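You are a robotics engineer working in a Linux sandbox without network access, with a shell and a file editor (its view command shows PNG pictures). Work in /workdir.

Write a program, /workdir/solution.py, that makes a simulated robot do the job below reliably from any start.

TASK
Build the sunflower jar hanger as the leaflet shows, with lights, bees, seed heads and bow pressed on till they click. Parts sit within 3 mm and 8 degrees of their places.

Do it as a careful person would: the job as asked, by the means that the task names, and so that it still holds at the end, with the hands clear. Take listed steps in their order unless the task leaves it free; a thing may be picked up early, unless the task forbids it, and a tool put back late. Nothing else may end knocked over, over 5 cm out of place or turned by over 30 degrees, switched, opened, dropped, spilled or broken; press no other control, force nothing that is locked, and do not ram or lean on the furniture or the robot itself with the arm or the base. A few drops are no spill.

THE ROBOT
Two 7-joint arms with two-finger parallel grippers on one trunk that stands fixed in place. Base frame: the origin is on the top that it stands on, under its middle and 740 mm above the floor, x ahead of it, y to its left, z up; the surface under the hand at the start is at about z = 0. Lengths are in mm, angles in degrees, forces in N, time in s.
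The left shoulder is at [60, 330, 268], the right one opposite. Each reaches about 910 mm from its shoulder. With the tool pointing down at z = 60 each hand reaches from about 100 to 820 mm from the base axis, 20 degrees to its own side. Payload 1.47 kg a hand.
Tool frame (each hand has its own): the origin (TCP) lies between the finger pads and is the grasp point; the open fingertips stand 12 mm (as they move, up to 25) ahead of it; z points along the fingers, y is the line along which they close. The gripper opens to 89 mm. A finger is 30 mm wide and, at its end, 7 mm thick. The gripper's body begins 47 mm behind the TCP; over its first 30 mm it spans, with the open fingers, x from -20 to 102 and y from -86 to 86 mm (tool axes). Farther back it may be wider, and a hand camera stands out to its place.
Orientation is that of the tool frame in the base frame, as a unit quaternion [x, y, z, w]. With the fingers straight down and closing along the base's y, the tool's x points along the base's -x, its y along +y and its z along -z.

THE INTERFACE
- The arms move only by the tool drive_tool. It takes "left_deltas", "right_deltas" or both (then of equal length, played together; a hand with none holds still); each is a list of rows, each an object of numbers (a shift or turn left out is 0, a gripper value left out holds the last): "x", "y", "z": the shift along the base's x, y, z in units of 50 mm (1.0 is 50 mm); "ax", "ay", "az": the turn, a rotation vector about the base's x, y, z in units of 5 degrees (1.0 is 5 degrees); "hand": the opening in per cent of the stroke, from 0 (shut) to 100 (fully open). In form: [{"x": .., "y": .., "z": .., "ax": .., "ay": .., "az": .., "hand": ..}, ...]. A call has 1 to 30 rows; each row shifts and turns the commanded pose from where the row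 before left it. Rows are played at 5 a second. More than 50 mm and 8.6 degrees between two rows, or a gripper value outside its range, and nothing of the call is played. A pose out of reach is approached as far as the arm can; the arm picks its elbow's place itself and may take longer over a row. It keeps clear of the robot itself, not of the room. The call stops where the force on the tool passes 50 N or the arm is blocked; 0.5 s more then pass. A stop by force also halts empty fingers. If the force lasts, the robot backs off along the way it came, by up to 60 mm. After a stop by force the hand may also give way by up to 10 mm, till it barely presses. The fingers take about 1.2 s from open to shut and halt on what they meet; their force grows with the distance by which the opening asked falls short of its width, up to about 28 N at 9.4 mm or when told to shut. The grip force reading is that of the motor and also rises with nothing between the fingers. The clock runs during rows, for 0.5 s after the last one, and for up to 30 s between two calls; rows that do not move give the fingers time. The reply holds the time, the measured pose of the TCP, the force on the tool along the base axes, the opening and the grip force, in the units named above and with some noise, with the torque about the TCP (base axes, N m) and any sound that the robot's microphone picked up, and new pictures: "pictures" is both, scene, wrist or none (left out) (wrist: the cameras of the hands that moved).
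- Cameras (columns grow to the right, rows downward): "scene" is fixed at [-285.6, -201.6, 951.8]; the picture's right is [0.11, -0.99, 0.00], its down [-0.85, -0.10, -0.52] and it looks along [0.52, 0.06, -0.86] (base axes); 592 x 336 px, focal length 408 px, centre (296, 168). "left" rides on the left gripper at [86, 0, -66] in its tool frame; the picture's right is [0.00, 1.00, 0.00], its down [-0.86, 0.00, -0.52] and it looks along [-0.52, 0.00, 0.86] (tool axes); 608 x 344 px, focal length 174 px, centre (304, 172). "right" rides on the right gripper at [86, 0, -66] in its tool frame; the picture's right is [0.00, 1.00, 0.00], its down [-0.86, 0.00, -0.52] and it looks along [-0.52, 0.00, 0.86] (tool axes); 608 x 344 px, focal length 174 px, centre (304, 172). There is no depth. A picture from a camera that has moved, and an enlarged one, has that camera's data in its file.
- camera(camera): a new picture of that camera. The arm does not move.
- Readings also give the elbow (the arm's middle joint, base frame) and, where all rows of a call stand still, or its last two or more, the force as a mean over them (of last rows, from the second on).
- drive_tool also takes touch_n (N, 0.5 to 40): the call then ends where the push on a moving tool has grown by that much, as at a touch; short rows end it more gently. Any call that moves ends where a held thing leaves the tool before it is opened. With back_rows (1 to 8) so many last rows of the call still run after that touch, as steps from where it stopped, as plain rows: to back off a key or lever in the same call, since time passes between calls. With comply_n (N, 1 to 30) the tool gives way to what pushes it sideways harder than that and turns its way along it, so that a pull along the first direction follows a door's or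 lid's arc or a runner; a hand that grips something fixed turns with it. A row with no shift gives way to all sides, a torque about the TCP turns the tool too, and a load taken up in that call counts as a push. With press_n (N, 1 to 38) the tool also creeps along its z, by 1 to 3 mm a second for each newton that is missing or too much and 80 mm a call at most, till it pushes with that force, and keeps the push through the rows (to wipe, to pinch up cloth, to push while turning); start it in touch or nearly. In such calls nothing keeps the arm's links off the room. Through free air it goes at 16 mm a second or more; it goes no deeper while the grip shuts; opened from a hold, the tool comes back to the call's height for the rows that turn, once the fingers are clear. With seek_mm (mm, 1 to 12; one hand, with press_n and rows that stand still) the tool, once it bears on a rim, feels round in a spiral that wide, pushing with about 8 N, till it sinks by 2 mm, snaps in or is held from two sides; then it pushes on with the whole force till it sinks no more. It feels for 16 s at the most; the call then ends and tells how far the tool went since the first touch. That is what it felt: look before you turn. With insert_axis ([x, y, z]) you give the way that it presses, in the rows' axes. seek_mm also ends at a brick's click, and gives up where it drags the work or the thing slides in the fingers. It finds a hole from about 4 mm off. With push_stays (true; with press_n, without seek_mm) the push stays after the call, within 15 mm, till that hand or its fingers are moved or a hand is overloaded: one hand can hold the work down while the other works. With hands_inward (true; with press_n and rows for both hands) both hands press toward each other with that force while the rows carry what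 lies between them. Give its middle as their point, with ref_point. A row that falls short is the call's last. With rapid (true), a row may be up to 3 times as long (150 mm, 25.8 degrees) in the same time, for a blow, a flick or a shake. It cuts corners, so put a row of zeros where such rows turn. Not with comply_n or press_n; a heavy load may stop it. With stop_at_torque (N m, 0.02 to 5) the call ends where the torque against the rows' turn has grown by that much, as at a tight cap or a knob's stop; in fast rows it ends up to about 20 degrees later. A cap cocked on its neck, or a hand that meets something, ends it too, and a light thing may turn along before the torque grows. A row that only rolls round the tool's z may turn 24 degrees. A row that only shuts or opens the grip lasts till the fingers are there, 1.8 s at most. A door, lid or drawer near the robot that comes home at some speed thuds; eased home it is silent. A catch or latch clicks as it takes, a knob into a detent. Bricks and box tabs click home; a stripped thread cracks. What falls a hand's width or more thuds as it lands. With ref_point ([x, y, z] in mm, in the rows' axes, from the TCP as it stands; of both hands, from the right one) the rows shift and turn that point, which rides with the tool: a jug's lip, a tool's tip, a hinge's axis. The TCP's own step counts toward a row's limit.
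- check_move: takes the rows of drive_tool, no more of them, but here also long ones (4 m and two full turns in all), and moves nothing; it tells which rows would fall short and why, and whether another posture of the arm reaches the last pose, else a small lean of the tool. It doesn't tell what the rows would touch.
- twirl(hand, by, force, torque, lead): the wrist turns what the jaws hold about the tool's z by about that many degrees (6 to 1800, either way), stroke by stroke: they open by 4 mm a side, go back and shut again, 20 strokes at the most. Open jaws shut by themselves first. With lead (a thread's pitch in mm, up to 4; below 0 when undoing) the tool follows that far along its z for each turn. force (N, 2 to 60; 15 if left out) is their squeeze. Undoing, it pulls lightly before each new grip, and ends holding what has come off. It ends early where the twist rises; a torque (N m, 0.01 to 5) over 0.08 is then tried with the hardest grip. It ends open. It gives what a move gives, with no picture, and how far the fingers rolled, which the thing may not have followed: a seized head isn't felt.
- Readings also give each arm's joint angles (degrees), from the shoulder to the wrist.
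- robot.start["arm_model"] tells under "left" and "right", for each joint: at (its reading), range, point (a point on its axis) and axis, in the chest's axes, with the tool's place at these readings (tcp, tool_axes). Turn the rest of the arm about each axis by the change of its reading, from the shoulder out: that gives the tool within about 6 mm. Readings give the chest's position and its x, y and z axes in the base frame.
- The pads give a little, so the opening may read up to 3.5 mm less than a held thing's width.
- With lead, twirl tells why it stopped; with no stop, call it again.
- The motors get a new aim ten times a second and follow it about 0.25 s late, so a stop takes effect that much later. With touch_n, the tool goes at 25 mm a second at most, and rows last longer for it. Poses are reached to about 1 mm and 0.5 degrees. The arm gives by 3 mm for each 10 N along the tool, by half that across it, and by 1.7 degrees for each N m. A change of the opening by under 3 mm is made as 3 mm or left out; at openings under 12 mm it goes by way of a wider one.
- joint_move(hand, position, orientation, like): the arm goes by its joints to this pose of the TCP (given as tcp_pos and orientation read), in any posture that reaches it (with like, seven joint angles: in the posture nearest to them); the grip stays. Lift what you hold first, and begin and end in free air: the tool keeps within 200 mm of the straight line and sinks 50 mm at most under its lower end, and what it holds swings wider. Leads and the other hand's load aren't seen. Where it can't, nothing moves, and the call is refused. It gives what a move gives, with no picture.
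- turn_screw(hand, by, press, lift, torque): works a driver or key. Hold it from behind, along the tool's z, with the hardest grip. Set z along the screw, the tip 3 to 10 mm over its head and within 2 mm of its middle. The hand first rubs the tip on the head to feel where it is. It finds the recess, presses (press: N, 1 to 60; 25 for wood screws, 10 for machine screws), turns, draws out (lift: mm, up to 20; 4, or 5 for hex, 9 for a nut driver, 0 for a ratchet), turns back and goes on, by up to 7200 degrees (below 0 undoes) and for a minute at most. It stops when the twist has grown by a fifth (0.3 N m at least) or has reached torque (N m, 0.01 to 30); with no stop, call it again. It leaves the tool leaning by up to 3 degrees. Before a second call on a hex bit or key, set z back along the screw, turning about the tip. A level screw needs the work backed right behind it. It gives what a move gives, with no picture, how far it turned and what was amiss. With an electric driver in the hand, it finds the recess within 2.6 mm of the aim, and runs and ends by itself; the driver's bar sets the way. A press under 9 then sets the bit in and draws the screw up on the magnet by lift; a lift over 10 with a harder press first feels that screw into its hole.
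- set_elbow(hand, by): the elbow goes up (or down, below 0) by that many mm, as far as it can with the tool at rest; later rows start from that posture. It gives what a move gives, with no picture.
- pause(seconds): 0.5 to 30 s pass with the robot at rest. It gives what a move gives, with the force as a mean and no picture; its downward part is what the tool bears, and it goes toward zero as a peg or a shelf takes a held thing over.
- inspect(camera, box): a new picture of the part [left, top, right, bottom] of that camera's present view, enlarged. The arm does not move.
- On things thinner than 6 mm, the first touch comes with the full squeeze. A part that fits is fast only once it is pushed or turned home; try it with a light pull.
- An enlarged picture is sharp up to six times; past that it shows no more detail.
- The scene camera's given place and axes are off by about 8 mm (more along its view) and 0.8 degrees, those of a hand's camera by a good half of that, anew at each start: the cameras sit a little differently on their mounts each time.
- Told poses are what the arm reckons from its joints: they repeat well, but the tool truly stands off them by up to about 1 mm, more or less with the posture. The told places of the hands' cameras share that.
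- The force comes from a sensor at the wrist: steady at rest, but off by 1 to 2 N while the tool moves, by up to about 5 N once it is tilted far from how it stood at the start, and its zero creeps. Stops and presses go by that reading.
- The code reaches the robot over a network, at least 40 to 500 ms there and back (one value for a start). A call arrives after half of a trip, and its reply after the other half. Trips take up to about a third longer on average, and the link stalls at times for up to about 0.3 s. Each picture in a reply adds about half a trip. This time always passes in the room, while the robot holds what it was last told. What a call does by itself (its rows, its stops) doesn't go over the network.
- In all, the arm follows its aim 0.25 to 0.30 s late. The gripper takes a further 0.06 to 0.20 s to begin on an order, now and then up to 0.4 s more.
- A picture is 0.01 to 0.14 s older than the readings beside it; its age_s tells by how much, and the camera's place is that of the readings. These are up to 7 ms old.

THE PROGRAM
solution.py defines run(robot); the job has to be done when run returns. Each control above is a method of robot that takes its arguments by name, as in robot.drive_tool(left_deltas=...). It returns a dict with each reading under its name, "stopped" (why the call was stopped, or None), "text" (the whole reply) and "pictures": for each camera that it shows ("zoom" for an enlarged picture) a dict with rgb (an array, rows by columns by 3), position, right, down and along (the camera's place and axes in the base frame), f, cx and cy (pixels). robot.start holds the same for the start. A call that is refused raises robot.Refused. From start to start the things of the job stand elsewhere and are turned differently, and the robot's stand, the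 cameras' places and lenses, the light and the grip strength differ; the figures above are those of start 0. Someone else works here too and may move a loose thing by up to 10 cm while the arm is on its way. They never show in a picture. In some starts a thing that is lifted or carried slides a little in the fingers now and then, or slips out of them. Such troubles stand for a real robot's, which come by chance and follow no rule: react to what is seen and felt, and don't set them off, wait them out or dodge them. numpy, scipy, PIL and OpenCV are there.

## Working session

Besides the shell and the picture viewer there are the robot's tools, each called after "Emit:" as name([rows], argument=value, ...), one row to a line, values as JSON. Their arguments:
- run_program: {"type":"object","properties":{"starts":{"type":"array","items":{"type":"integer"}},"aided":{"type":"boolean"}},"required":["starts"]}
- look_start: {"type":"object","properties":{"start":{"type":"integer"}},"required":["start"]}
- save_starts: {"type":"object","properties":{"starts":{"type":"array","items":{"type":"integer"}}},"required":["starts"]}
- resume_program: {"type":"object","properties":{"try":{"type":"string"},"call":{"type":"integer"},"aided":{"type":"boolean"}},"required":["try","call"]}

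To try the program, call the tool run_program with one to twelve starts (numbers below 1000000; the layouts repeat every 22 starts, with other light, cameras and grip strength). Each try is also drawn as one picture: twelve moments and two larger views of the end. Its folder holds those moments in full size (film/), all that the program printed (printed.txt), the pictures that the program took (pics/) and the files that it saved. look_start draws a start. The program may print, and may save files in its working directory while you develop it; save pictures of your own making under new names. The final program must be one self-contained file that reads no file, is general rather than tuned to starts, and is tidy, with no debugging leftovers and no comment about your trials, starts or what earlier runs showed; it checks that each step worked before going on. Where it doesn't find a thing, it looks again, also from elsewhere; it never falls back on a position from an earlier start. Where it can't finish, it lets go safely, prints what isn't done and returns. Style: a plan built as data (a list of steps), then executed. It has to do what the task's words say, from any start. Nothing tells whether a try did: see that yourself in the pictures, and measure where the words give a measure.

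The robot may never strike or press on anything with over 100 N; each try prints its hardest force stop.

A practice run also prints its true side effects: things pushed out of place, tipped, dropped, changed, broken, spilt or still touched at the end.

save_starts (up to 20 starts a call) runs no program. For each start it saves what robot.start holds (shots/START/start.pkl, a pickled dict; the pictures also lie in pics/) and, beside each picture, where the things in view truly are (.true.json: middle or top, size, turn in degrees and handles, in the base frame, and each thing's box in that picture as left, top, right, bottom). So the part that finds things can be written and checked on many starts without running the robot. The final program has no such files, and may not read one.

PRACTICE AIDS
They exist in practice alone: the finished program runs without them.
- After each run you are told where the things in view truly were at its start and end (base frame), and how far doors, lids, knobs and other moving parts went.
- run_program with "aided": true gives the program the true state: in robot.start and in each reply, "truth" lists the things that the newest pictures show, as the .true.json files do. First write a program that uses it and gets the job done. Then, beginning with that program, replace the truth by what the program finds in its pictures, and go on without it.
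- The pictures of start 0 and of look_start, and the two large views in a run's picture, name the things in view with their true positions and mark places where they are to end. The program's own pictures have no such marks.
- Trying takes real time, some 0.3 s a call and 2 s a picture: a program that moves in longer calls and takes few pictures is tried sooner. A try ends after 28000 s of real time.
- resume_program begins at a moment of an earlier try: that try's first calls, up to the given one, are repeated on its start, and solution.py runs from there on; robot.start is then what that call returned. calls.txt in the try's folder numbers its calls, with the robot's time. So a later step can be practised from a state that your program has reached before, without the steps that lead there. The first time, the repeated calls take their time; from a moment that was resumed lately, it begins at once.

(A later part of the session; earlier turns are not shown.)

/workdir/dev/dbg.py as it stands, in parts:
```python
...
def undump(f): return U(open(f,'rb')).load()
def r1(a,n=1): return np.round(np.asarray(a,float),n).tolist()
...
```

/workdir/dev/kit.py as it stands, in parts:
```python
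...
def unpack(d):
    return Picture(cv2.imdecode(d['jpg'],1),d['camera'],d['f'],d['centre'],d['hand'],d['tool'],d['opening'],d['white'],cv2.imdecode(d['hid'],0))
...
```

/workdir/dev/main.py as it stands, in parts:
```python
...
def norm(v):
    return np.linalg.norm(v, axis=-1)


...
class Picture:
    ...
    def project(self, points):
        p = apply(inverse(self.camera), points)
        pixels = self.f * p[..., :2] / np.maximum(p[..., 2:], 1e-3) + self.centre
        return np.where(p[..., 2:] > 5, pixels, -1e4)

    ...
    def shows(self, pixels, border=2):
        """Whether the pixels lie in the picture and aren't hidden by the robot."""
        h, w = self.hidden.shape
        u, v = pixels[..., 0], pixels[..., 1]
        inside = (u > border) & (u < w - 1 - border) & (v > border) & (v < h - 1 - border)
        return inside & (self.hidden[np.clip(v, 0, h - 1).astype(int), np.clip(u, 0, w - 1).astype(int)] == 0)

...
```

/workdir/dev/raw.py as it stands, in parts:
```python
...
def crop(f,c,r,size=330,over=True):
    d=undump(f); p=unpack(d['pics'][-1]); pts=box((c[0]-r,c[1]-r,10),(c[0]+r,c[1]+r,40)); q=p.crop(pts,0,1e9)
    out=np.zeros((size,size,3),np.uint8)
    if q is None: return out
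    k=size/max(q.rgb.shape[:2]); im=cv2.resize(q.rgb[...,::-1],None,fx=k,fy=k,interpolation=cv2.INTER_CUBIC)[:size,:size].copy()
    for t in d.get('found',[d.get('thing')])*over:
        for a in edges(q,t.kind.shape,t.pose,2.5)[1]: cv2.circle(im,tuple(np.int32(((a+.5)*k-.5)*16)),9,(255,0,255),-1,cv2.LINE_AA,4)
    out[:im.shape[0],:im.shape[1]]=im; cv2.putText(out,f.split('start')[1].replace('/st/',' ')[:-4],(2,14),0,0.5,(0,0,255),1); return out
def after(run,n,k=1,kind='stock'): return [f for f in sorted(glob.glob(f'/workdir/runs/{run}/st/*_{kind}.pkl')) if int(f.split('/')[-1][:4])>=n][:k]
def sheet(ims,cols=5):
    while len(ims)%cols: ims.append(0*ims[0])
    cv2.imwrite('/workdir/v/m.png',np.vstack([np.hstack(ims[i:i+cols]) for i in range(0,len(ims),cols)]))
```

```bash
cd /workdir; cat dev/src/50_finding.py; cat dev/raw.py
```

```text
# ---------------------------------------------------------------- finding things in pictures

LEVEL, ASLANT = [4, 4, 0.01, 0.01, 0.01, 12], [4, 4, 4, 15, 15, 12]  # how far a guess may be off, in mm and degrees
GOOD, FAIR = 0.72, 0.62  # least quality of a fit that counts: for a new find, and for a thing that was expected there


def refine(pictures, thing, doubt, reaches, sunk=0.0):
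    """Fit a thing to pictures, moving it along and about the base's axes; returns it and the quality of the fit."""
    shape = thing.kind.shape.above(sunk) if sunk > 0 else thing.kind.shape
    pivot = pose(thing.middle)
    start = inverse(pivot) @ thing.pose
    x, found = fit(pictures, shape, lambda x, _: pivot @ twist(x) @ start, doubt, reaches)
    return Thing(thing.kind, pivot @ twist(x) @ start), found / thing.kind.clear


def right_way_up(picture, thing):
    """The thing with its top toward the camera if the face on that side shows a pattern, else turned over."""
    shape, facing = thing.kind.shape, unit(apply(inverse(thing.pose), picture.camera[:3, 3]))[2]
    if not thing.kind.patterned or abs(facing) < 0.5:
        return thing
    rim = shape.points[norm(shape.points[:, :2]) > 0.98 * shape.radius, 2]
    over = pose((0, 0, rim.min() + rim.max()), about(0, 180.0))
    underside = thing.pose if facing < 0 else thing.pose @ over
    grid = np.moveaxis(np.mgrid[-25:25:0.4, -25:25:0.4], 0, -1)
    pixels = picture.project(apply(underside, level(grid.reshape(-1, 2), 0))).reshape(grid.shape)
    sides, light = shape.outline.equations, sample(picture.colours, pixels).sum(-1)
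    face = ((grid @ sides[:, :2].T + sides[:, 2]).max(-1) < -4) & (norm(grid) < 0.7 * shape.radius)
    bores = cv2.distanceTransform(np.uint8(light > 0.35 * np.median(light[face])), cv2.DIST_L2, 3) < 9
    face = np.float32(face & ~bores & picture.shows(pixels))
    fine, coarse = (blur(light * face, sigma) / (blur(face, sigma) + 1e-6) + 1e-3 for sigma in (1, 6))
    plain = ((fine / coarse - 1) ** 2 * face).sum() < 0.027 ** 2 * face.sum()
    return Thing(thing.kind, underside if plain else underside @ over)


class Map:
    """A picture as seen from straight above, and what is still unexplained in it."""

    def __init__(self, picture, low, high, step, of_interest=None, fallen=()):
        self.fallen = fallen  # the kinds that may lie any way up
        self.picture, self.step, self.top = picture, step, picture.from_above(low, high, step=step)
        self.seen = np.float32(self.top.hidden == 0)
        if of_interest:
            pixels = np.moveaxis(np.indices(self.seen.shape)[::-1], 0, -1)
            self.seen *= of_interest(self.top.at_height(pixels, 6.0))
        table = (self.seen * greyish(self.top.colours, 0.1))[..., None]
        self.colours = self.top.colours / np.maximum(
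            (smooth(self.top.colours * table, 30 / step) + 0.02) / (smooth(table, 30 / step)[..., None] + 0.02), 0.1)
        self.costs, self.known = {}, []
        self.open = self.cost(list(PAINTS).index("table")).copy()

    def cost(self, paint):
        """For each pixel, 0 if it looks like that paint, up to 1 if it doesn't."""
        if paint not in self.costs:
            self.costs[paint] = self.seen * np.minimum(misfit(self.colours, paint) / 3.5, 1) ** 2
        return self.costs[paint]

    def paints(self, thing):
        return thing.kind.shape.paints[draw(self.top, thing.kind.shape, thing.pose)[0]]

    def explain(self, thing):
        self.known.append(thing)
        paints = self.paints(thing)
        self.open = np.where(cv2.erode(np.uint8(paints >= 0), np.ones((5, 5))), self.seen, self.open)
        for paint in np.unique(paints[paints >= 0]):
            area = cv2.dilate(np.uint8(paints == paint), np.ones((5, 5))) > 0
            self.open[area] = np.minimum(self.open, self.cost(paint))[area]

    def sees(self, points):
        pixels = self.top.project(points)
        return self.top.shows(pixels, 0) & (sample(self.seen, pixels) > 0.5)

    def patches(self, least):
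        """Masks of the unexplained patches that are at least that wide."""
        size = max(round(least / self.step), 1)
        mask = cv2.morphologyEx(np.uint8(self.open > 0.55), cv2.MORPH_OPEN, np.ones((size, size)))
        count, labels = cv2.connectedComponents(cv2.dilate(mask, np.ones((7, 7))))
        return [(labels == k) & (mask > 0) for k in range(1, count)]

    def matches(self, kind, rest, patch):
        """Places on the patch where that kind would explain most, turn by turn: (area explained, share of it, pose)."""
        rows, columns = np.nonzero(patch)
        pixel = np.array([columns.min() + columns.max(), rows.min() + rows.max()]) // 2
        middle = self.top.at_height(pixel, 6.0)
        points = apply(rest, kind.shape.points)
        half = int((norm(points[:, :2]).max() + points[:, 2].max()) / self.step) + 2
        span = np.array([np.ptp(columns), np.ptp(rows)]) // 2 + int(8 / self.step)
        canvas = replace(self.top, centre=self.top.centre - pixel + half, hidden=np.zeros((2 * half + 1,) * 2, np.uint8))
        shift = np.c_[np.eye(2), span + half - pixel]
        gains = {paint: cv2.warpAffine(np.float32(self.open - self.cost(paint)), shift, 2 * (span + half) + 1)
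                 for paint in np.unique(kind.shape.paints[:-1])}
        step = np.clip(np.degrees(3 * self.step / norm(points[:, :2]).max()), 5, 20)
        found = []
        for yaw in kind.yaws(step) if abs(rest[2, 2]) > 0.9 else np.arange(0, 360, 20):
            T = flat(*middle[:2], 0, yaw) @ rest
            paints = kind.shape.paints[draw(canvas, kind.shape, T)[0]]
            total = sum(cv2.matchTemplate(gain, np.float32(paints == paint), cv2.TM_CCORR) for paint, gain in gains.items())
            _, best, _, at = cv2.minMaxLoc(total)
            found.append((best * self.step ** 2, best / max((paints >= 0).sum(), 1),
                          flat(*(np.array(at) - span) * self.step * [1, -1]) @ T))
        return sorted(found, key=lambda match: -match[0])

    def slid(self, thing, up):
        """The thing moved along the line of sight till it is that much higher."""
        line = self.picture.camera[:3, 3] - thing.middle
        return Thing(thing.kind, pose(line * up / line[2]) @ thing.pose)

    def settle(self, thing):
        """The thing on the table; or on a known thing, if it would lie on that."""
        for other in sorted(self.known, key=lambda other: -other.top):
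            if other.kind.deck and other.covers(self.slid(thing, other.top).middle):
                return self.slid(thing, other.top)
        return thing

    def floor(self, thing):
        """The height of the surface under the thing's foot."""
        foot = thing.foot
        return max([0.0] + [other.top for other in self.known if other.kind.deck and other.top < foot[2] + 6 and other.covers(foot)])

    def credit(self, found):
        """How much speaks for a fit: its quality, but far less if the thing leans or floats with nothing to bear it."""
        (thing, quality), floor = found, self.floor(found[0])
        if thing.lies_level and thing.foot[2] < floor + 2:
            return quality + 0.06
        props = np.vstack([other.cloud for other in self.known])
        return quality - 0.3 * (cKDTree(props[props[:, 2] > floor + 3]).query(thing.cloud)[0].min() > 6)

    def best_fit(self, guesses, doubt):
        """The guess that fits the picture best once it is refined, and the quality of its fit."""
        for keep, reaches in ((4, (4,)), (1, (3, 1.5, 1))):
            fits = sorted((refine([self.picture], guess, doubt, reaches) for guess in guesses), key=lambda found: -found[1])
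            guesses = [thing for thing, _ in fits[:keep]]
        thing, quality = fits[0]
        if thing.kind in self.fallen:
            thing = right_way_up(self.picture, thing)
        possible = self.sees(thing.cloud).mean() > 0.55 and -4 < thing.foot[2] < 55
        return self.slid(thing, max(self.floor(thing) - thing.foot[2], 0)), quality * possible

    def fit_aslant(self, thing, quality):
        """Improve on a fit of that quality, if the thing leans on something."""
        leaning = thing
        for tilt in (18, 22, 12) if thing.kind in self.fallen else (18,):
            pivot, spin = pose(leaning.middle), RANDOM.normal(0, 8, 6) * (thing.kind in self.fallen)
            turns = [pivot @ twist([0, 0, 0, *turn]) @ inverse(pivot) for turn in [(0, 0, 0), *np.c_[oval(tilt, count=6), spin]]]
            leaning, better = self.best_fit([Thing(thing.kind, turn @ leaning.pose) for turn in turns], ASLANT)
        leans = apart(leaning.pose, thing.pose)[1] > 10 or abs(leaning.middle[2] - thing.middle[2]) > 3.5
        if not thing.lies_level or leans and self.credit((leaning, better)) > quality + 0.1:
            thing = leaning
        return thing, max(quality, better - 0.02)

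    def recognise(self, patch):
        """The thing that explains most of the patch and whose edges are there, or None."""
        options = []
        for kind in LOOSE_KINDS:
            gain = self.open[patch] - np.min([self.cost(paint)[patch] for paint in set(kind.shape.paints[:-1])], 0)
            if np.maximum(gain, 0).sum() * self.step ** 2 > 0.1 * kind.shape.area:
                rests = [rest for rest in kind.rests if rest is UPRIGHT or rest is LYING]
                options += [(kind, self.matches(kind, rest, patch))
                            for rest in (kind.rests + kind.leanings if kind in self.fallen else rests)]
        fits, least_gain = [], 0.0
        for kind, matches in sorted(options, key=lambda option: -option[1][0][0]):
            gain, share, _ = matches[0]
            if gain > least_gain and share > 0.08:
                poses = distinct([T for _, _, T in matches], max(kind.guesses, 4 * (kind in self.fallen)))
                guesses = [self.settle(Thing(kind, T)) for T in poses]
                fits.append(self.best_fit(guesses, LEVEL if guesses[0].lies_level else ASLANT))
                least_gain = max(least_gain, 0.7 * gain * (fits[-1][1] > GOOD))
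        if all(quality < 0.88 or thing.kind in self.fallen for thing, quality in fits):
            fits = [self.fit_aslant(*found) for found in sorted(fits, key=lambda found: -found[1])[:3] if found[1] > 0.25]
        thing, quality = max(fits, key=self.credit, default=(None, 0))
        return thing if quality > GOOD else None

    def things(self, others, expected=()):
        """The things that the picture shows besides the others, and points on whatever else stands out."""
        found, rest = [], np.zeros_like(self.open, bool)
        for other in others:
            self.explain(other)
        patches = self.patches(5)
        while patches:
            patch = max(patches, key=np.sum)
            thing = self.recognise(patch)
            if thing and all(norm(thing.middle - other.middle) > 6 for other in found):
                found.append(thing)
                self.explain(thing)
            else:
                rest |= patch
            patches = [patch for patch in self.patches(5) if (patch & ~rest).any()]
        for guess in expected:
            if all(norm(guess.middle - thing.middle) > (20 if thing.kind is guess.kind else 8) for thing in found):
                thing, quality = self.best_fit([guess], LEVEL if guess.lies_level else ASLANT)
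                if quality > FAIR:
                    found.append(thing)
                    self.explain(thing)
        unknown = cv2.morphologyEx(np.uint8(rest & (self.open > 0.55)), cv2.MORPH_OPEN, np.ones((7, 7)))
        return found, self.top.at_height(3 * np.argwhere(unknown[::3, ::3])[:, ::-1], 6.0)


def distinct(poses, count):
    """The first few of these poses that are turned well apart."""
    chosen = []
    for T in poses:
        if len(chosen) < count and all(apart(T, other)[1] > min(35, 300 / count) for other in chosen):
            chosen.append(T)
    return chosen


def rough_boards(picture):
    """The likeliest poses of the board in a picture, and the share of the board that they explain."""
    top = Map(picture, (-300, -900), (950, 900), 4.0)
    blue = top.open - top.cost(list(PAINTS).index("blue")) > 0.4
    count, labels = cv2.connectedComponents(cv2.morphologyEx(np.uint8(blue), cv2.MORPH_OPEN, np.ones((4, 4))))
    if count < 2:
        return [], 0.0
    patch = cv2.dilate(np.uint8(labels == 1 + np.bincount(labels.ravel())[1:].argmax()), np.ones((30, 30)))
    matches = top.matches(BOARD, np.eye(4), patch)
    return distinct([T for _, _, T in matches], 2), matches[0][1]
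"raw.py out x y r scale  files.. : crops of saved stock pictures round a point"
from dbg import *
def crop(f,c,r,size=330,over=True):
    d=undump(f); p=unpack(d['pics'][-1]); pts=box((c[0]-r,c[1]-r,10),(c[0]+r,c[1]+r,40)); q=p.crop(pts,0,1e9)
    out=np.zeros((size,size,3),np.uint8)
    if q is None: return out
    k=size/max(q.rgb.shape[:2]); im=cv2.resize(q.rgb[...,::-1],None,fx=k,fy=k,interpolation=cv2.INTER_CUBIC)[:size,:size].copy()
    for t in d.get('found',[d.get('thing')])*over:
        for a in edges(q,t.kind.shape,t.pose,2.5)[1]: cv2.circle(im,tuple(np.int32(((a+.5)*k-.5)*16)),9,(255,0,255),-1,cv2.LINE_AA,4)
    out[:im.shape[0],:im.shape[1]]=im; cv2.putText(out,f.split('start')[1].replace('/st/',' ')[:-4],(2,14),0,0.5,(0,0,255),1); return out
def after(run,n,k=1,kind='stock'): return [f for f in sorted(glob.glob(f'/workdir/runs/{run}/st/*_{kind}.pkl')) if int(f.split('/')[-1][:4])>=n][:k]
def sheet(ims,cols=5):
    while len(ims)%cols: ims.append(0*ims[0])
    cv2.imwrite('/workdir/v/m.png',np.vstack([np.hstack(ims[i:i+cols]) for i in range(0,len(ims),cols)]))
```

```bash
cd /workdir; cat dev/src/10_shapes.py
```

```text
# ---------------------------------------------------------------- what the things look like

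# Paints: colour as a share of the table's, the least and most that light and shade make of it, and its scatter.
PAINTS = {
    "table": (1.0, 1.0, 1.0, 0.5, 1.5, 0.045), "white": (1.16, 1.17, 1.19, 0.5, 1.2, 0.06),
    "black": (0.29, 0.28, 0.29, 0.3, 1.4, 0.07), "check": (0.5, 0.5, 0.5, 0.2, 1.5, 0.07),
    "hole": (0.25, 0.25, 0.25, 0.0, 1.4, 0.12), "blue": (0.69, 0.92, 1.0, 0.3, 1.25, 0.07),
    "green": (0.44, 0.65, 0.39, 0.25, 1.6, 0.06), "red": (0.72, 0.29, 0.32, 0.3, 1.6, 0.07),
    "brown": (0.56, 0.36, 0.27, 0.3, 1.3, 0.06), "raffia": (0.72, 0.49, 0.35, 0.4, 1.4, 0.06),
    "orange": (1.1, 0.68, 0.24, 0.4, 1.55, 0.07), "yellow": (1.14, 0.95, 0.29, 0.4, 1.5, 0.08),
    "honey": (1.3, 1.0, 0.54, 0.6, 1.2, 0.1), "pink": (1.31, 1.21, 1.15, 0.65, 1.15, 0.08),
    "ochre": (1.09, 0.84, 0.27, 0.45, 1.25, 0.1), "gold": (0.91, 0.72, 0.44, 0.45, 1.25, 0.07),
    "cream": (1.2, 1.1, 0.8, 0.55, 1.2, 0.08), "wood": (1.0, 0.86, 0.68, 0.45, 1.3, 0.07),
    "brass": (0.55, 0.52, 0.25, 0.4, 1.6, 0.12)}
PALETTE = np.array(list(PAINTS.values()), np.float32)


def oval(rx, ry=None, at=(0, 0), count=28):
    angles = np.linspace(0, 2 * np.pi, count, endpoint=False)
    return np.c_[rx * np.cos(angles), (ry or rx) * np.sin(angles)] + at


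def rounded(x0, x1, half, r):
    """A rectangle with rounded corners."""
    arcs = [np.roll(oval(r, count=48), -12 * k, 0)[:13] + corner for k, corner in enumerate(
        [(x1 - r, half - r), (x0 + r, half - r), (x0 + r, r - half), (x1 - r, r - half)])]
    return np.vstack([np.r_[np.linspace(arcs[k - 1][-1], arcs[k][0], 10)[1:-1], arcs[k]] for k in range(4)])


def level(outline, z):
    return np.c_[outline, np.full(len(outline), float(z))]


def turned(outline, degrees):
    return outline @ about(2, degrees)[:2, :2].T


def slab(outline, z0, z1, paint, layer=0, side=None):
    """The sides and the top face of a flat convex body."""
    return [(np.vstack([level(outline, z0), level(outline, z1)]), side or paint, layer),
            (level(outline, z1), paint, layer + 1)]


def lathe(profile, paint, layer=0, at=(0, 0)):
    """A round body, given by radii and heights."""
    return [(np.vstack([level(oval(r, at=at), z) for r, z in profile]), paint, layer)]


def spots(places, radius, z, paint, layer):
    return [(level(oval(radius, at=at), z), paint, layer) for at in places]


def holes(places, radius, top=None):
    """Holes in a thing's underside, which go through if its top is given."""
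    return spots(places, radius, 0, "hole", -2) + (spots(places, radius, top, "hole", 4) if top else [])


class Shape:
    """A thing as convex pieces (points, paint, layer); from above a later layer covers an earlier one."""

    def __init__(self, pieces):
        self.pieces = pieces
        self.points = np.vstack([piece[0] for piece in pieces])
        self.first = np.cumsum([0] + [len(piece[0]) for piece in pieces])
        self.middles = np.array([(piece[0].min(0) + piece[0].max(0)) / 2 for piece in pieces])
        self.paints = np.array([list(PAINTS).index(piece[1]) for piece in pieces] + [-1])
        self.layers = np.array([piece[2] for piece in pieces] + [-1])
        self.radius, self.height = norm(self.points[:, :2]).max(), self.points[:, 2].max()
        self.outline = ConvexHull(self.points[:, :2])
        self.area = self.outline.volume

    def above(self, z):
        """The shape without what lies under that height."""
        return Shape([(np.maximum(points, [-np.inf, -np.inf, z]), paint, layer) for points, paint, layer in self.pieces])

    def resting(self, R):
        """The pose in which the shape, turned so, rests on the level z = 0."""
        return pose((0, 0, -(self.points @ R[2]).min()), R)

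    @cached_property
    def cloud(self):
        """Points that cover the thing from above and from the sides."""
        rows = []
        for points, _, _ in self.pieces:
            low, high = points.min(0), points.max(0)
            hull = ConvexHull(points[:, :2])
            grid = np.mgrid[low[0]:high[0]:3, low[1]:high[1]:3].reshape(2, -1).T
            rows.append(level(grid[(grid @ hull.equations[:, :2].T + hull.equations[:, 2]).max(1) < 0], high[2]))
            rows += [level(points[hull.vertices, :2], z) for z in np.arange(high[2], low[2], -6)]
        rows = np.vstack(rows)
        return rows[np.unique(np.round(rows / 2), axis=0, return_index=True)[1]]


def leaf_shape():
    x = np.linspace(-29.7, 29.7, 21)
    y = np.sqrt(40.75 ** 2 - x ** 2) - 27.9
    return Shape(slab(np.vstack([np.c_[x, y], np.c_[x, -y]]), 0, 9, "green") + holes([(-12, 0), (12, 0)], 3, 9))


def plate_shape():
    outline = np.vstack([turned(oval(2.0, at=(28.7, 0), count=24)[[-2, -1, 0, 1, 2]], 30 + 60 * k) for k in range(6)])
    dots = [(-16.2, 6.3), (-16.2, -13.0), (6.8, -19.0), (10.0, 0.0)]
    return Shape(slab(outline, 0, 9, "honey", side="raffia") + spots(dots, 5.7, 9, "pink", 2)
                 + holes([(-21, -9), (-21, 9)], 2.4, 9))


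def band_shape():
    return Shape(slab(rounded(-16, 16, 75, 5.3), 0.3, 11, "raffia") + holes([(0, -42), (0, 42)], 3.45, 11))


def ring_shape(radius, paint):
    petal = radius * np.array([[0, 0], [0.7605, -0.1736], [0.9, -0.1], [1, 0], [0.9, 0.1], [0.7605, 0.1736]])
    pieces = [piece for k in range(14) for piece in slab(turned(petal, k * 360 / 14), 0, 3, paint)]
    return Shape(pieces + slab(oval(12), 3, 12, paint, 2) + holes([(0, 0)], 3.4, 12))


def head_shape(radius, paint):
    return Shape(lathe([(radius, 0)], paint, -1) + lathe([(radius, 0), (radius, 9.3)], paint)
                 + lathe([(radius, 9.3), (radius - 3, 12)], paint, 1) + holes([(0, 0)], 3.3))


def bee_shape():
    cuts, pieces = [-16, -10.55, -7.1, -3.85, 3.9, 7.45, 11.55, 16], []
    for k, ends in enumerate(zip(cuts, cuts[1:])):
        rim = np.vstack([np.sqrt(1 - (x / 16) ** 2) * oval(8.4, 5)[:15] @ [[0, 1, 0], [0, 0, 1]] + [x, 0, 9]
                         for x in np.linspace(*ends, 7)])
        pieces.append((np.vstack([rim, rim * [1, 1, 0]]), ("black", "ochre")[k % 2], 0))
    wing = turned(oval(7.5, 3.65), 28) + (1, 4.8)
    wings = [(np.vstack([level(wing, 13.5), level(wing, 14.7)]) * [1, side, 1], "white", 1) for side in (-1, 1)]
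    return Shape(pieces + wings + holes([(0, 0)], 2.1))


def light_shape():
    dome = [(6.55 * np.cos(a), 27.6 + 6.55 * np.sin(a)) for a in np.linspace(0, 1.5, 6)]
    return Shape(lathe([(5.1, 0), (6, 1.2), (6, 23.8)], "white") + lathe([(6.35, 23.8)] + dome, "cream"))


def bow_shape():
    along = np.array([0.04, 0.2, 0.4, 0.6, 0.75, 0.87, 0.95, 0.99, 1])
    half, top = 11.8 - 5.4 * (1 - along) ** 1.7, 6.6 * np.sqrt(1 - (2 * along ** 1.62 - 1) ** 2)
    loop = np.vstack([np.c_[a * half, 6.15 + 22.85 * along, 7.8 + b * top] for a in (-1, 1) for b in (-1, 1)])
    pieces = [(np.array([[6.5, 2, 3.6], [5, 8.7, 3.6], [27.1, 19, 2.9], point]), "check", 0)
              for point in ([28.1, 27.4, 2.9], [35.1, 15.8, 2.9])]
    for k, x in enumerate(range(-15, 15, 5)):
        stripe = loop[np.tile(half, 4) > min(abs(x), abs(x + 5))]
        pieces.append((np.clip(stripe, [x, 0, 0], [x + 5, 50, 50]), ("check", "black")[k % 2], 1 + (0 < k < 5)))
    return Shape([(cloth * [1, side, 1], paint, layer) for cloth, paint, layer in pieces for side in (-1, 1)]
                 + lathe([(8, 0), (8, 12.4), (5.05, 16.3)], "gold", 2) + spots([(0, 0)], 5.05, 16.3, "gold", 3))


BOARD_TOP = 12.0
LIGHT_HOLES = [(-56, 84), (36, 91), (136, 80), (-24, -86), (72, -88)]
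BAND_PINS = [(-139, 42), (-139, -42)]
PLATE_PINS = [(-103, -43), (-103, -61)]
BEE_PINS = [(-70, 14), (-22, -40), (134, -76)]
LEAF_PLACES = [(68, 64, 20), (124, 22, 62), (34, -58, 15)]
POSTS = {"large": (2, 36), "small": (90, -32)}


def board_shape():
    def pin(at, radius, top, paint, foot=BOARD_TOP):
        return lathe([(radius, foot), (radius, top - 1.2), (radius - 0.8, top)], paint, 4, at)

    body, neck = rounded(-112.3, 160, 105, 37), rounded(-160, -90, 70, 6.5)
    pieces = slab(body, 0, BOARD_TOP, "blue") + slab(neck, 0, BOARD_TOP, "blue")
    pieces += spots(LIGHT_HOLES, 6, BOARD_TOP, "hole", 2)
    pieces += pin(BAND_PINS[0], 3, 29, "wood") + pin(BAND_PINS[1], 3, 23, "wood")
    for at in PLATE_PINS + BEE_PINS:
        pieces += pin(at, 1.85, 20.7 if at in PLATE_PINS else 17.3, "brass")
    for x, y, yaw in LEAF_PLACES:
        for at in turned(np.array([[-12, 0], [12, 0]]), yaw) + (x, y):
            pieces += pin(at, 2.45, 20.8, "wood")
    for at in POSTS.values():
        pieces += slab(oval(14, at=at), BOARD_TOP, 22, "wood", 2) + pin(at, 3, 53, "wood", 22)
    return Shape(pieces)


def rack_shape():
    return Shape(slab(rounded(-20, 20, 90, 3), 0, 16, "wood") + spots([(0, y) for y in range(-72, 73, 36)], 6.5, 16, "hole", 2))


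def fingertip(opening):
    """How far the fingertips stand ahead of the TCP."""
    return np.sqrt(55.0 ** 2 - (opening / 2 - 8.5) ** 2) - 29.8


STROKE = 88.9
UPRIGHT = np.eye(4)
# Further grips for where there is little room: the tool's tilt, the share of the play used, and mm higher up.
CRAMPED_GRIPS = ([(tilt, 0, 0) for tilt in (7, -7, 20, -21, 35, -35, 44, -52)] + [(0, 0, 3), (0, 0, 5.5), (14, 0, 2), (-14, 0, 2)]
                 + [(tilt, aside, 0) for tilt in (0, 8, -8) for aside in (0.6, -0.6, 1, -1)])


@dataclass(eq=False)
class Hold:
    """A way to grip a thing that rests on a level surface."""
    width: float
    jaws: tuple  # yaws of the hand
    band: tuple  # heights between which the pads bear on it
    at: tuple = (0.0, 0.0)
    tilts: tuple = (0, 14, -14, 27, -28, -42)
    rest: np.ndarray = field(default_factory=lambda: UPRIGHT)
    yields: float = 0.0  # by how much it may be squashed
    play: float = 10.0  # how far the pads may stand off the middle
    cost: float = 0.0

    def suits(self, opening):
        """Whether shut fingers that stand this far apart may be holding it."""
        return self.width - 7 - self.yields < opening < self.width + 3

    @cache
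    def tools(self, cramped=False):
        """The tool's poses, in the thing's frame."""
        x, z = np.mgrid[-15:16, 0:38].reshape(2, -1)
        tools = []
        for tilt, aside, higher in [(tilt, 0, 0) for tilt in self.tilts] + CRAMPED_GRIPS * bool(cramped):
            for R in (downward(yaw, tilt) for yaw in self.jaws):
                pad = np.c_[x, 0 * x, fingertip(self.width) - z] @ R.T
                height = self.band[0] + higher - pad[:, 2].min()
                bearing = pad[pad[:, 2] + height < self.band[1], :2].mean(0) + aside * self.play * R[:2, 0]
                tools.append(inverse(self.rest) @ pose((*(self.at - bearing), height), R))
        return np.array(tools)


@dataclass(eq=False)
class Kind:
    """A sort of thing, and how it is recognised and handled."""
    name: str
    shape: Shape
    turns: int  # into how many like sectors it falls about its upright axis; 0 if it is round
    clear: float  # share of its edges that a good picture shows
    holds: tuple = ()
    guesses: int = 1  # how many turns of it look much alike
    deck: float = 0.0  # height of its top, if other things can lie on it
    patterned: bool = False  # whether only a pattern tells its top from its underside

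    @cached_property
    def rests(self):
        """The ways in which it may lie on a level surface."""
        return list({id(rest): rest for rest in [UPRIGHT, *(hold.rest for hold in self.holds)]}.values())

    @cached_property
    def leanings(self):
        """Ways in which it may lean on something."""
        return [self.shape.resting(about(0, tilt)) for tilt in (35.0, 62.0, 145.0)]

    def yaws(self, step):
        """Turns that differ in looks, about step degrees apart."""
        period = 360 / self.turns if self.turns else step
        return np.linspace(0, period, max(round(period / step), 1), endpoint=False)

    def alike(self, T):
        """The poses in which it would lie just as in T."""
        return np.array([T @ flat(yaw=yaw) for yaw in np.linspace(0, 360, self.turns or 12, endpoint=False)])


def fallen_holds(kind, holds, sides=(), across=()):
    """These holds for a thing on its back; and for one on these sides, with the fingers across these widths."""
    tilts, back = (0, 20, -20, 36, -45, -64), kind.shape.resting(about(0, 180.0))
    holds = [replace(hold, band=(1.8, kind.shape.height), tilts=tilts, rest=back, cost=0)
             for hold in holds if hold.width < STROKE]
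    for rest in map(kind.shape.resting, about(0, sides)):
        at = apply(rest, 0.6 * kind.shape.height * UP)
        holds += [Hold(width, (yaw, yaw + 180), (max(at[2] - 11, 1.8), at[2] + 4), at[:2], tilts, rest) for width, yaw in across]
    return tuple(holds)


AROUND = tuple(range(0, 360, 30))
LYING = flat(z=6.2) @ pose(R=about(1, 89.0)) @ flat(z=-27.5)
BOARD = Kind("board", board_shape(), 1, 0.72, (Hold(28, AROUND, (14, 22), POSTS["large"]),), 2, BOARD_TOP)
RACK = Kind("rack", rack_shape(), 2, 0.72, deck=16)
LEAF = Kind("leaf", leaf_shape(), 2, 0.9, (
    Hold(26, (0, 180), (1.8, 9), play=18), Hold(60, (90, 270), (1.8, 9), cost=4)), patterned=True)
PLATE = Kind("plate", plate_shape(), 1, 0.78, (Hold(54, tuple(range(30, 360, 60)), (1.8, 9)),), 6, deck=9)
BAND = Kind("band", band_shape(), 2, 0.85, (Hold(32, (90, 270), (1.8, 11), play=40),), deck=11, patterned=True)
BEE = Kind("bee", bee_shape(), 1, 0.77, (
    Hold(19, (0, 180), (1.8, 14), play=13), Hold(31, (65, 90, 115, 245, 270, 295), (1.8, 12), cost=4)), 4)
LIGHT = Kind("light", light_shape(), 0, 0.66, (
    Hold(13, AROUND, (14, 32)),
    Hold(13, (0, 180), (1.2, 12.4), (-3.8, 0), (25, 22, 0, -25, -45, -65), LYING),
    Hold(34, (90, 270), (1.2, 12.4), (-10.5, 0), (0, 25, -25, -45, -60), LYING, cost=2)), 18)
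RINGS = {(size, paint): Kind(f"{size} {paint} ring", ring_shape(radius, paint), 14, 0.77,
                             (Hold(24, tuple(np.arange(14) * 360 / 14), (4.6, 12)),), patterned=True)
         for size, paint, radius in [("large", "orange", 47.6), ("large", "yellow", 39.7),
                                     ("small", "orange", 35.7), ("small", "yellow", 28.7)]}
HEADS = {size: Kind(f"{paint} seed head", head_shape(radius, paint), 0, 0.93, (Hold(2 * radius, AROUND, (1.8, 9.3)),),
                    patterned=True)
         for size, paint, radius in [("large", "red", 18), ("small", "brown", 14.1)]}
BOW = Kind("bow", bow_shape(), 1, 0.62, (
    Hold(20, (90, 270), (6, 14), yields=7), Hold(58, (0, 180), (4, 12), (-4, 0), yields=10, cost=4)), 6)
for flat_part in (LEAF, PLATE, BAND, BOW):
    flat_part.holds += fallen_holds(flat_part, flat_part.holds)
for ring in RINGS.values():
    ring.holds += fallen_holds(ring, [replace(ring.holds[0], width=1.95 * ring.shape.radius)])
for head in HEADS.values():
    head.holds += fallen_holds(head, head.holds, [90], [(head.holds[0].width, 90)])
BEE.holds += fallen_holds(BEE, BEE.holds, [90, -90], [(31, 90), (15, 0)])
LOOSE_KINDS = [RACK, LEAF, PLATE, BAND, BEE, LIGHT, BOW, *RINGS.values(), *HEADS.values()]


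@dataclass(eq=False)
class Thing:
    kind: Kind
    pose: np.ndarray

    @property
    def points(self):
        return apply(self.pose, self.kind.shape.points)

    @property
    def cloud(self):
        return apply(self.pose, self.kind.shape.cloud)

    @property
    def middle(self):
        points = self.points
        return (points.min(0) + points.max(0)) / 2

    @property
    def foot(self):
        points = self.points
        return points[np.argmin(points[:, 2])]

    @property
    def top(self):
        return self.pose[2, 3] + self.kind.deck

    @property
    def rest(self):
        """The way of lying that is nearest to its pose."""
        return max(self.kind.rests, key=lambda rest: rest[2, :3] @ self.pose[2, :3])

    @property
    def lies_level(self):
        return self.rest[2, :3] @ self.pose[2, :3] > 0.999

    def covers(self, point):
        """Whether the point lies over or under the thing."""
        sides = self.kind.shape.outline.equations
        return (sides[:, :2] @ apply(inverse(self.pose), point)[:2] + sides[:, 2]).max() < 0

    def bears(self, other):
        """Whether the other thing lies on this one."""
        return other.middle[2] > self.middle[2] + 4 and self.covers(other.middle)
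```

```bash
cd /workdir/dev; python3 - <<'E'
from raw import *
ims=[]
for run,n,c in (('040_start3',1082,(552,-88)),('040_start3',1284,(552,-88)),('040_start3',1315,(552,-88)),('040_start5',1205,(533,-185)),('040_start5',1229,(533,-185)),('040_start5',1219,(533,-185)),('040_start5',1282,(533,-185))):
    ims.append(crop(after(run,n)[0],c,45,300))
for f in after('040_start9',1022,30):
    d=undump(f)
    if norm(d['middle'][:2]-(534,-343))<100 and len(ims)<12: ims.append(crop(f,(534,-343),45,300))
sheet(ims,4)
E
```

```text
(no output)
```

View /workdir/v/m.png

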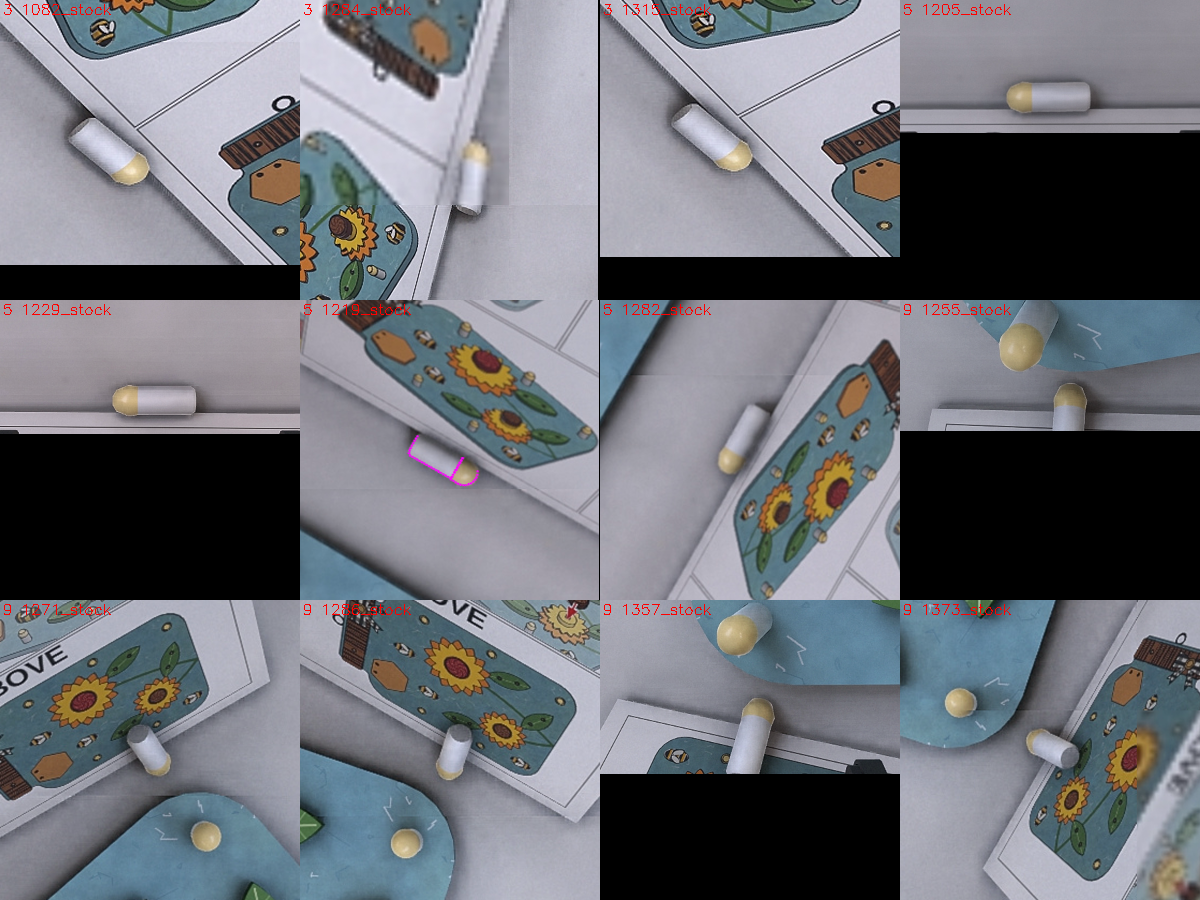

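```bash
cd /workdir/dev; python3 - <<'E'
from raw import *
ims=[]
for run,n,c in (('040_start11',1020,(138,-344)),('040_start13',1220,(123,-300))):
    k=0
    for f in after(run,n,60):
        d=undump(f); p=unpack(d['pics'][-1]); px=p.project(np.array([[*c,6.0]]))
        if norm(d['middle'][:2]-c)<d['radius'] and p.shows(px,0)[0] | ((px>0).all()&(px[0]<p.rgb.shape[1::-1]).all()) and k<6:
            im=crop(f,c,60,300); cv2.putText(im,'vis %d cam %s'%(p.shows(px,0)[0],r1(p.camera[:3,3],0)),(2,290),0,0.45,(0,0,255),1); ims.append(im); k+=1
sheet(ims,4)
E
cd ..; grep -E "SWEEP|light@\[1[23]|light\[1[23]|TROUBLE" runs/040_start11/trace.txt | tail -30 | cut -c1-200; awk -F'[][ ]' '$2+0>=2346 && $2+0<=2480' runs/040_start1/trace.txt | cut -c1-200
```

```text
[1523 2227s] TROUBLE Missing no light can be found that a hand can take
[1526 2246s] TROUBLE Trouble the right arm was stopped on its way: it fell short
[1542 2252s]   stock [260.0, -180.0] 444.0 cpu15 found ['rack[332.0, 110.0]', 'large orange ring[76.0, -463.0]', 'brown seed head[308.0, -474.0]', 'light[139.0, -346.0]'] unk 106 known 9
[1555 2277s]   SWEEP light@[139.4, -345.9, 6.5] y142.0 l89.0 None ease 1.3 cpu11
[1575 2302s]   SWEEP light@[141.0, -345.1, 6.5] y141.2 l89.0 ('right', [154.8, -384.9, 32.6], 'z', [-0.41, 0.11, -0.91], [23.3, 86.9, 0.0]) ease 1.3 cpu12
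[1598 2350s]   SWEEP light@[140.4, -346.4, 6.5] y141.8 l89.0 ('right', [154.3, -386.0, 32.6], 'z', [-0.41, 0.11, -0.91], [23.3, 86.9, 0.0]) ease 1.3 cpu12
[1633 2410s]   SWEEP light@[140.3, -344.3, 6.5] y142.0 l89.0 ('left', [172.1, -317.0, 32.6], 'z', [-0.41, 0.11, -0.91], [-23.3, -86.9, 0.0]) ease 1.3 cpu12
[1663 2464s]   stock [140.0, -391.0] 444.0 cpu8 found ['large orange ring[75.0, -465.0]', 'large yellow ring[148.0, -666.0]', 'brown seed head[307.0, -475.0]', 'light[139.0, -348.0]'] unk 0 known 9
[1663 2464s]   SWEEP light@[138.8, -348.0, 6.5] y141.7 l89.0 None ease 1.3 cpu12
[1678 2490s]   SWEEP light@[138.8, -348.0, 6.5] y141.7 l89.0 None ease 1.3 cpu12
[1693 2518s]   SWEEP light@[139.8, -345.4, 6.5] y141.9 l89.0 None ease 1.3 cpu12
[1707 2549s]   SWEEP light@[139.8, -345.4, 6.5] y141.9 l89.0 None ease 1.3 cpu11
[1725 2578s]   SWEEP light@[140.0, -345.7, 6.5] y141.8 l89.0 ('right', [153.9, -385.4, 32.6], 'z', [-0.41, 0.11, -0.91], [23.3, 86.9, 0.0]) ease 1.3 cpu13
[1765 2656s]   SWEEP light@[140.2, -344.7, 6.5] y142.0 l89.0 ('right', [172.0, -317.4, 32.6], 'z', [-0.41, 0.11, -0.91], [-23.3, -86.9, 0.0]) ease 1.3 cpu12
[1790 2705s] TROUBLE Missing no light can be found that a hand can take
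[1812 2745s] TROUBLE Trouble the right arm was stopped on its way: it fell short
[1843 2774s]   stock [129.0, -388.0] 444.0 cpu8 found ['large orange ring[74.0, -465.0]', 'small orange ring[396.0, -625.0]', 'brown seed head[307.0, -474.0]', 'light[138.0, -349.0]'] unk 0 known 9
[1843 2774s]   SWEEP light@[137.7, -349.0, 6.5] y141.7 l89.0 None ease 1.3 cpu11
[1859 2804s]   SWEEP light@[137.7, -349.0, 6.5] y141.7 l89.0 None ease 1.3 cpu11
[1864 2836s] TROUBLE Trouble the right arm was stopped on its way: it fell short
[1880 2841s]   stock [260.0, -180.0] 444.0 cpu13 found ['rack[332.0, 110.0]', 'large orange ring[76.0, -463.0]', 'bow[426.0, 43.0]', 'light[139.0, -346.0]'] unk 85 known 9
[1895 2862s]   stock [129.0, -388.0] 444.0 cpu3 found ['light@[139.9, -344.8, 6.5] y141.5 l89.0 T[138.0, -344.0, 6.0] y-127.0 tilt89 z[-3.0, 16.0]'] unk 0 known 9
[1895 2862s]   SWEEP light@[139.9, -344.8, 6.5] y141.5 l89.0 None ease 1.3 cpu11
[1910 2883s]   SWEEP light@[140.7, -345.0, 6.5] y141.2 l89.0 ('left', [172.5, -317.5, 32.6], 'z', [-0.41, 0.11, -0.91], [-23.3, -86.9, 0.0]) ease 1.3 cpu11
[1941 2942s]   stock [129.0, -388.0] 444.0 cpu8 found ['large orange ring[76.0, -464.0]', 'large yellow ring[148.0, -665.0]', 'brown seed head[308.0, -475.0]', 'light[139.0, -347.0]'] unk 4 known 9
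[1941 2942s]   SWEEP light@[139.3, -347.3, 6.5] y142.0 l89.0 None ease 1.3 cpu12
[1958 2974s]   SWEEP light@[139.3, -347.3, 6.5] y142.0 l89.0 None ease 1.3 cpu13
[1972 3008s]   SWEEP light@[139.3, -347.3, 6.5] y142.0 l89.0 None ease 1.3 cpu12
[1988 3036s]   SWEEP light@[140.5, -345.9, 6.5] y141.9 l89.0 ('right', [154.3, -385.6, 32.6], 'z', [-0.41, 0.11, -0.91], [23.3, 86.9, 0.0]) ease 1.3 cpu11
[1996 3078s] TROUBLE Trouble the right arm was stopped on its way: it fell short
[2346 3638s]   CHECK red seed head True q0.92 rel [0.1, -0.1, 0.6, -0.4, -0.2, -0.1] red seed head@[335.6, -198.1, 52.5] y-93.1 l0.5 
[2346 3638s] STEP brown seed head real 4561
[2346 3638s]  plan brown seed head cpu0 brown seed head@[423.9, -446.1, 6.0] y-1.6 l0.0 right c3.1 tilt14 open 40.2 ease 0.0  
[2352 3646s]   stock [424.0, -446.0] 69.1 cpu3 found ['brown seed head@[424.7, -445.8, 6.0] y-0.1 l0.0 '] unk 0 known 3
[2358 3659s]   picked w 27.6
[2361 3663s] PRINT INJECT: brown seed head seat tilt 0 at [265.0, -275.0, 135.0]
[2361 3663s] PRINT brown seed head: injected
[2361 3663s] TROUBLE Dropped injected
[2367 3673s]   board q0.75 n 1 moved [-0.4, -0.2, 0.3] [-0.01, -0.02, -0.04]
[2378 3673s]   stock [254.0, -268.0] 444.0 cpu6 found ['bow@[254.5, 156.1, 8.2] y169.2 l0.0 '] unk 543 known 2
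[2378 3673s]  plan brown seed head cpu0 None
[2393 3686s]   stock [240.0, -420.0] 444.0 cpu4 found [] unk 51 known 2
[2393 3686s]  plan brown seed head cpu0 None
[2397 3697s]   board q0.79 n 1 moved [0.6, -0.2, 0.1] [0.0, -0.0, -0.05]
[2409 3697s]   stock [265.0, -275.0] 444.0 cpu6 found [] unk 1020 known 2
[2409 3697s]  plan brown seed head cpu0 None
[2426 3716s]   stock [-56.0, 123.0] 444.0 cpu15 found [] unk 2650 known 2
[2426 3716s]  plan brown seed head cpu0 None
[2432 3746s]   board q0.78 n 1 moved [-0.8, 0.1, -0.2] [-0.0, 0.0, 0.04]
[2443 3746s]   stock [265.0, -275.0] 444.0 cpu5 found [] unk 65 known 2
[2443 3746s]  plan brown seed head cpu0 None
[2457 3765s]   stock [-56.0, 123.0] 444.0 cpu10 found ['bow@[253.2, 155.7, 8.2] y169.4 l0.0 '] unk 2849 known 2
[2457 3765s]  plan brown seed head cpu0 None
[2464 3787s]   board q0.79 n 1 moved [-0.2, -0.3, -0.4] [0.0, 0.01, 0.0]
[2476 3787s]   stock [265.0, -275.0] 444.0 cpu6 found [] unk 960 known 2
[2476 3787s]  plan brown seed head cpu0 None
```

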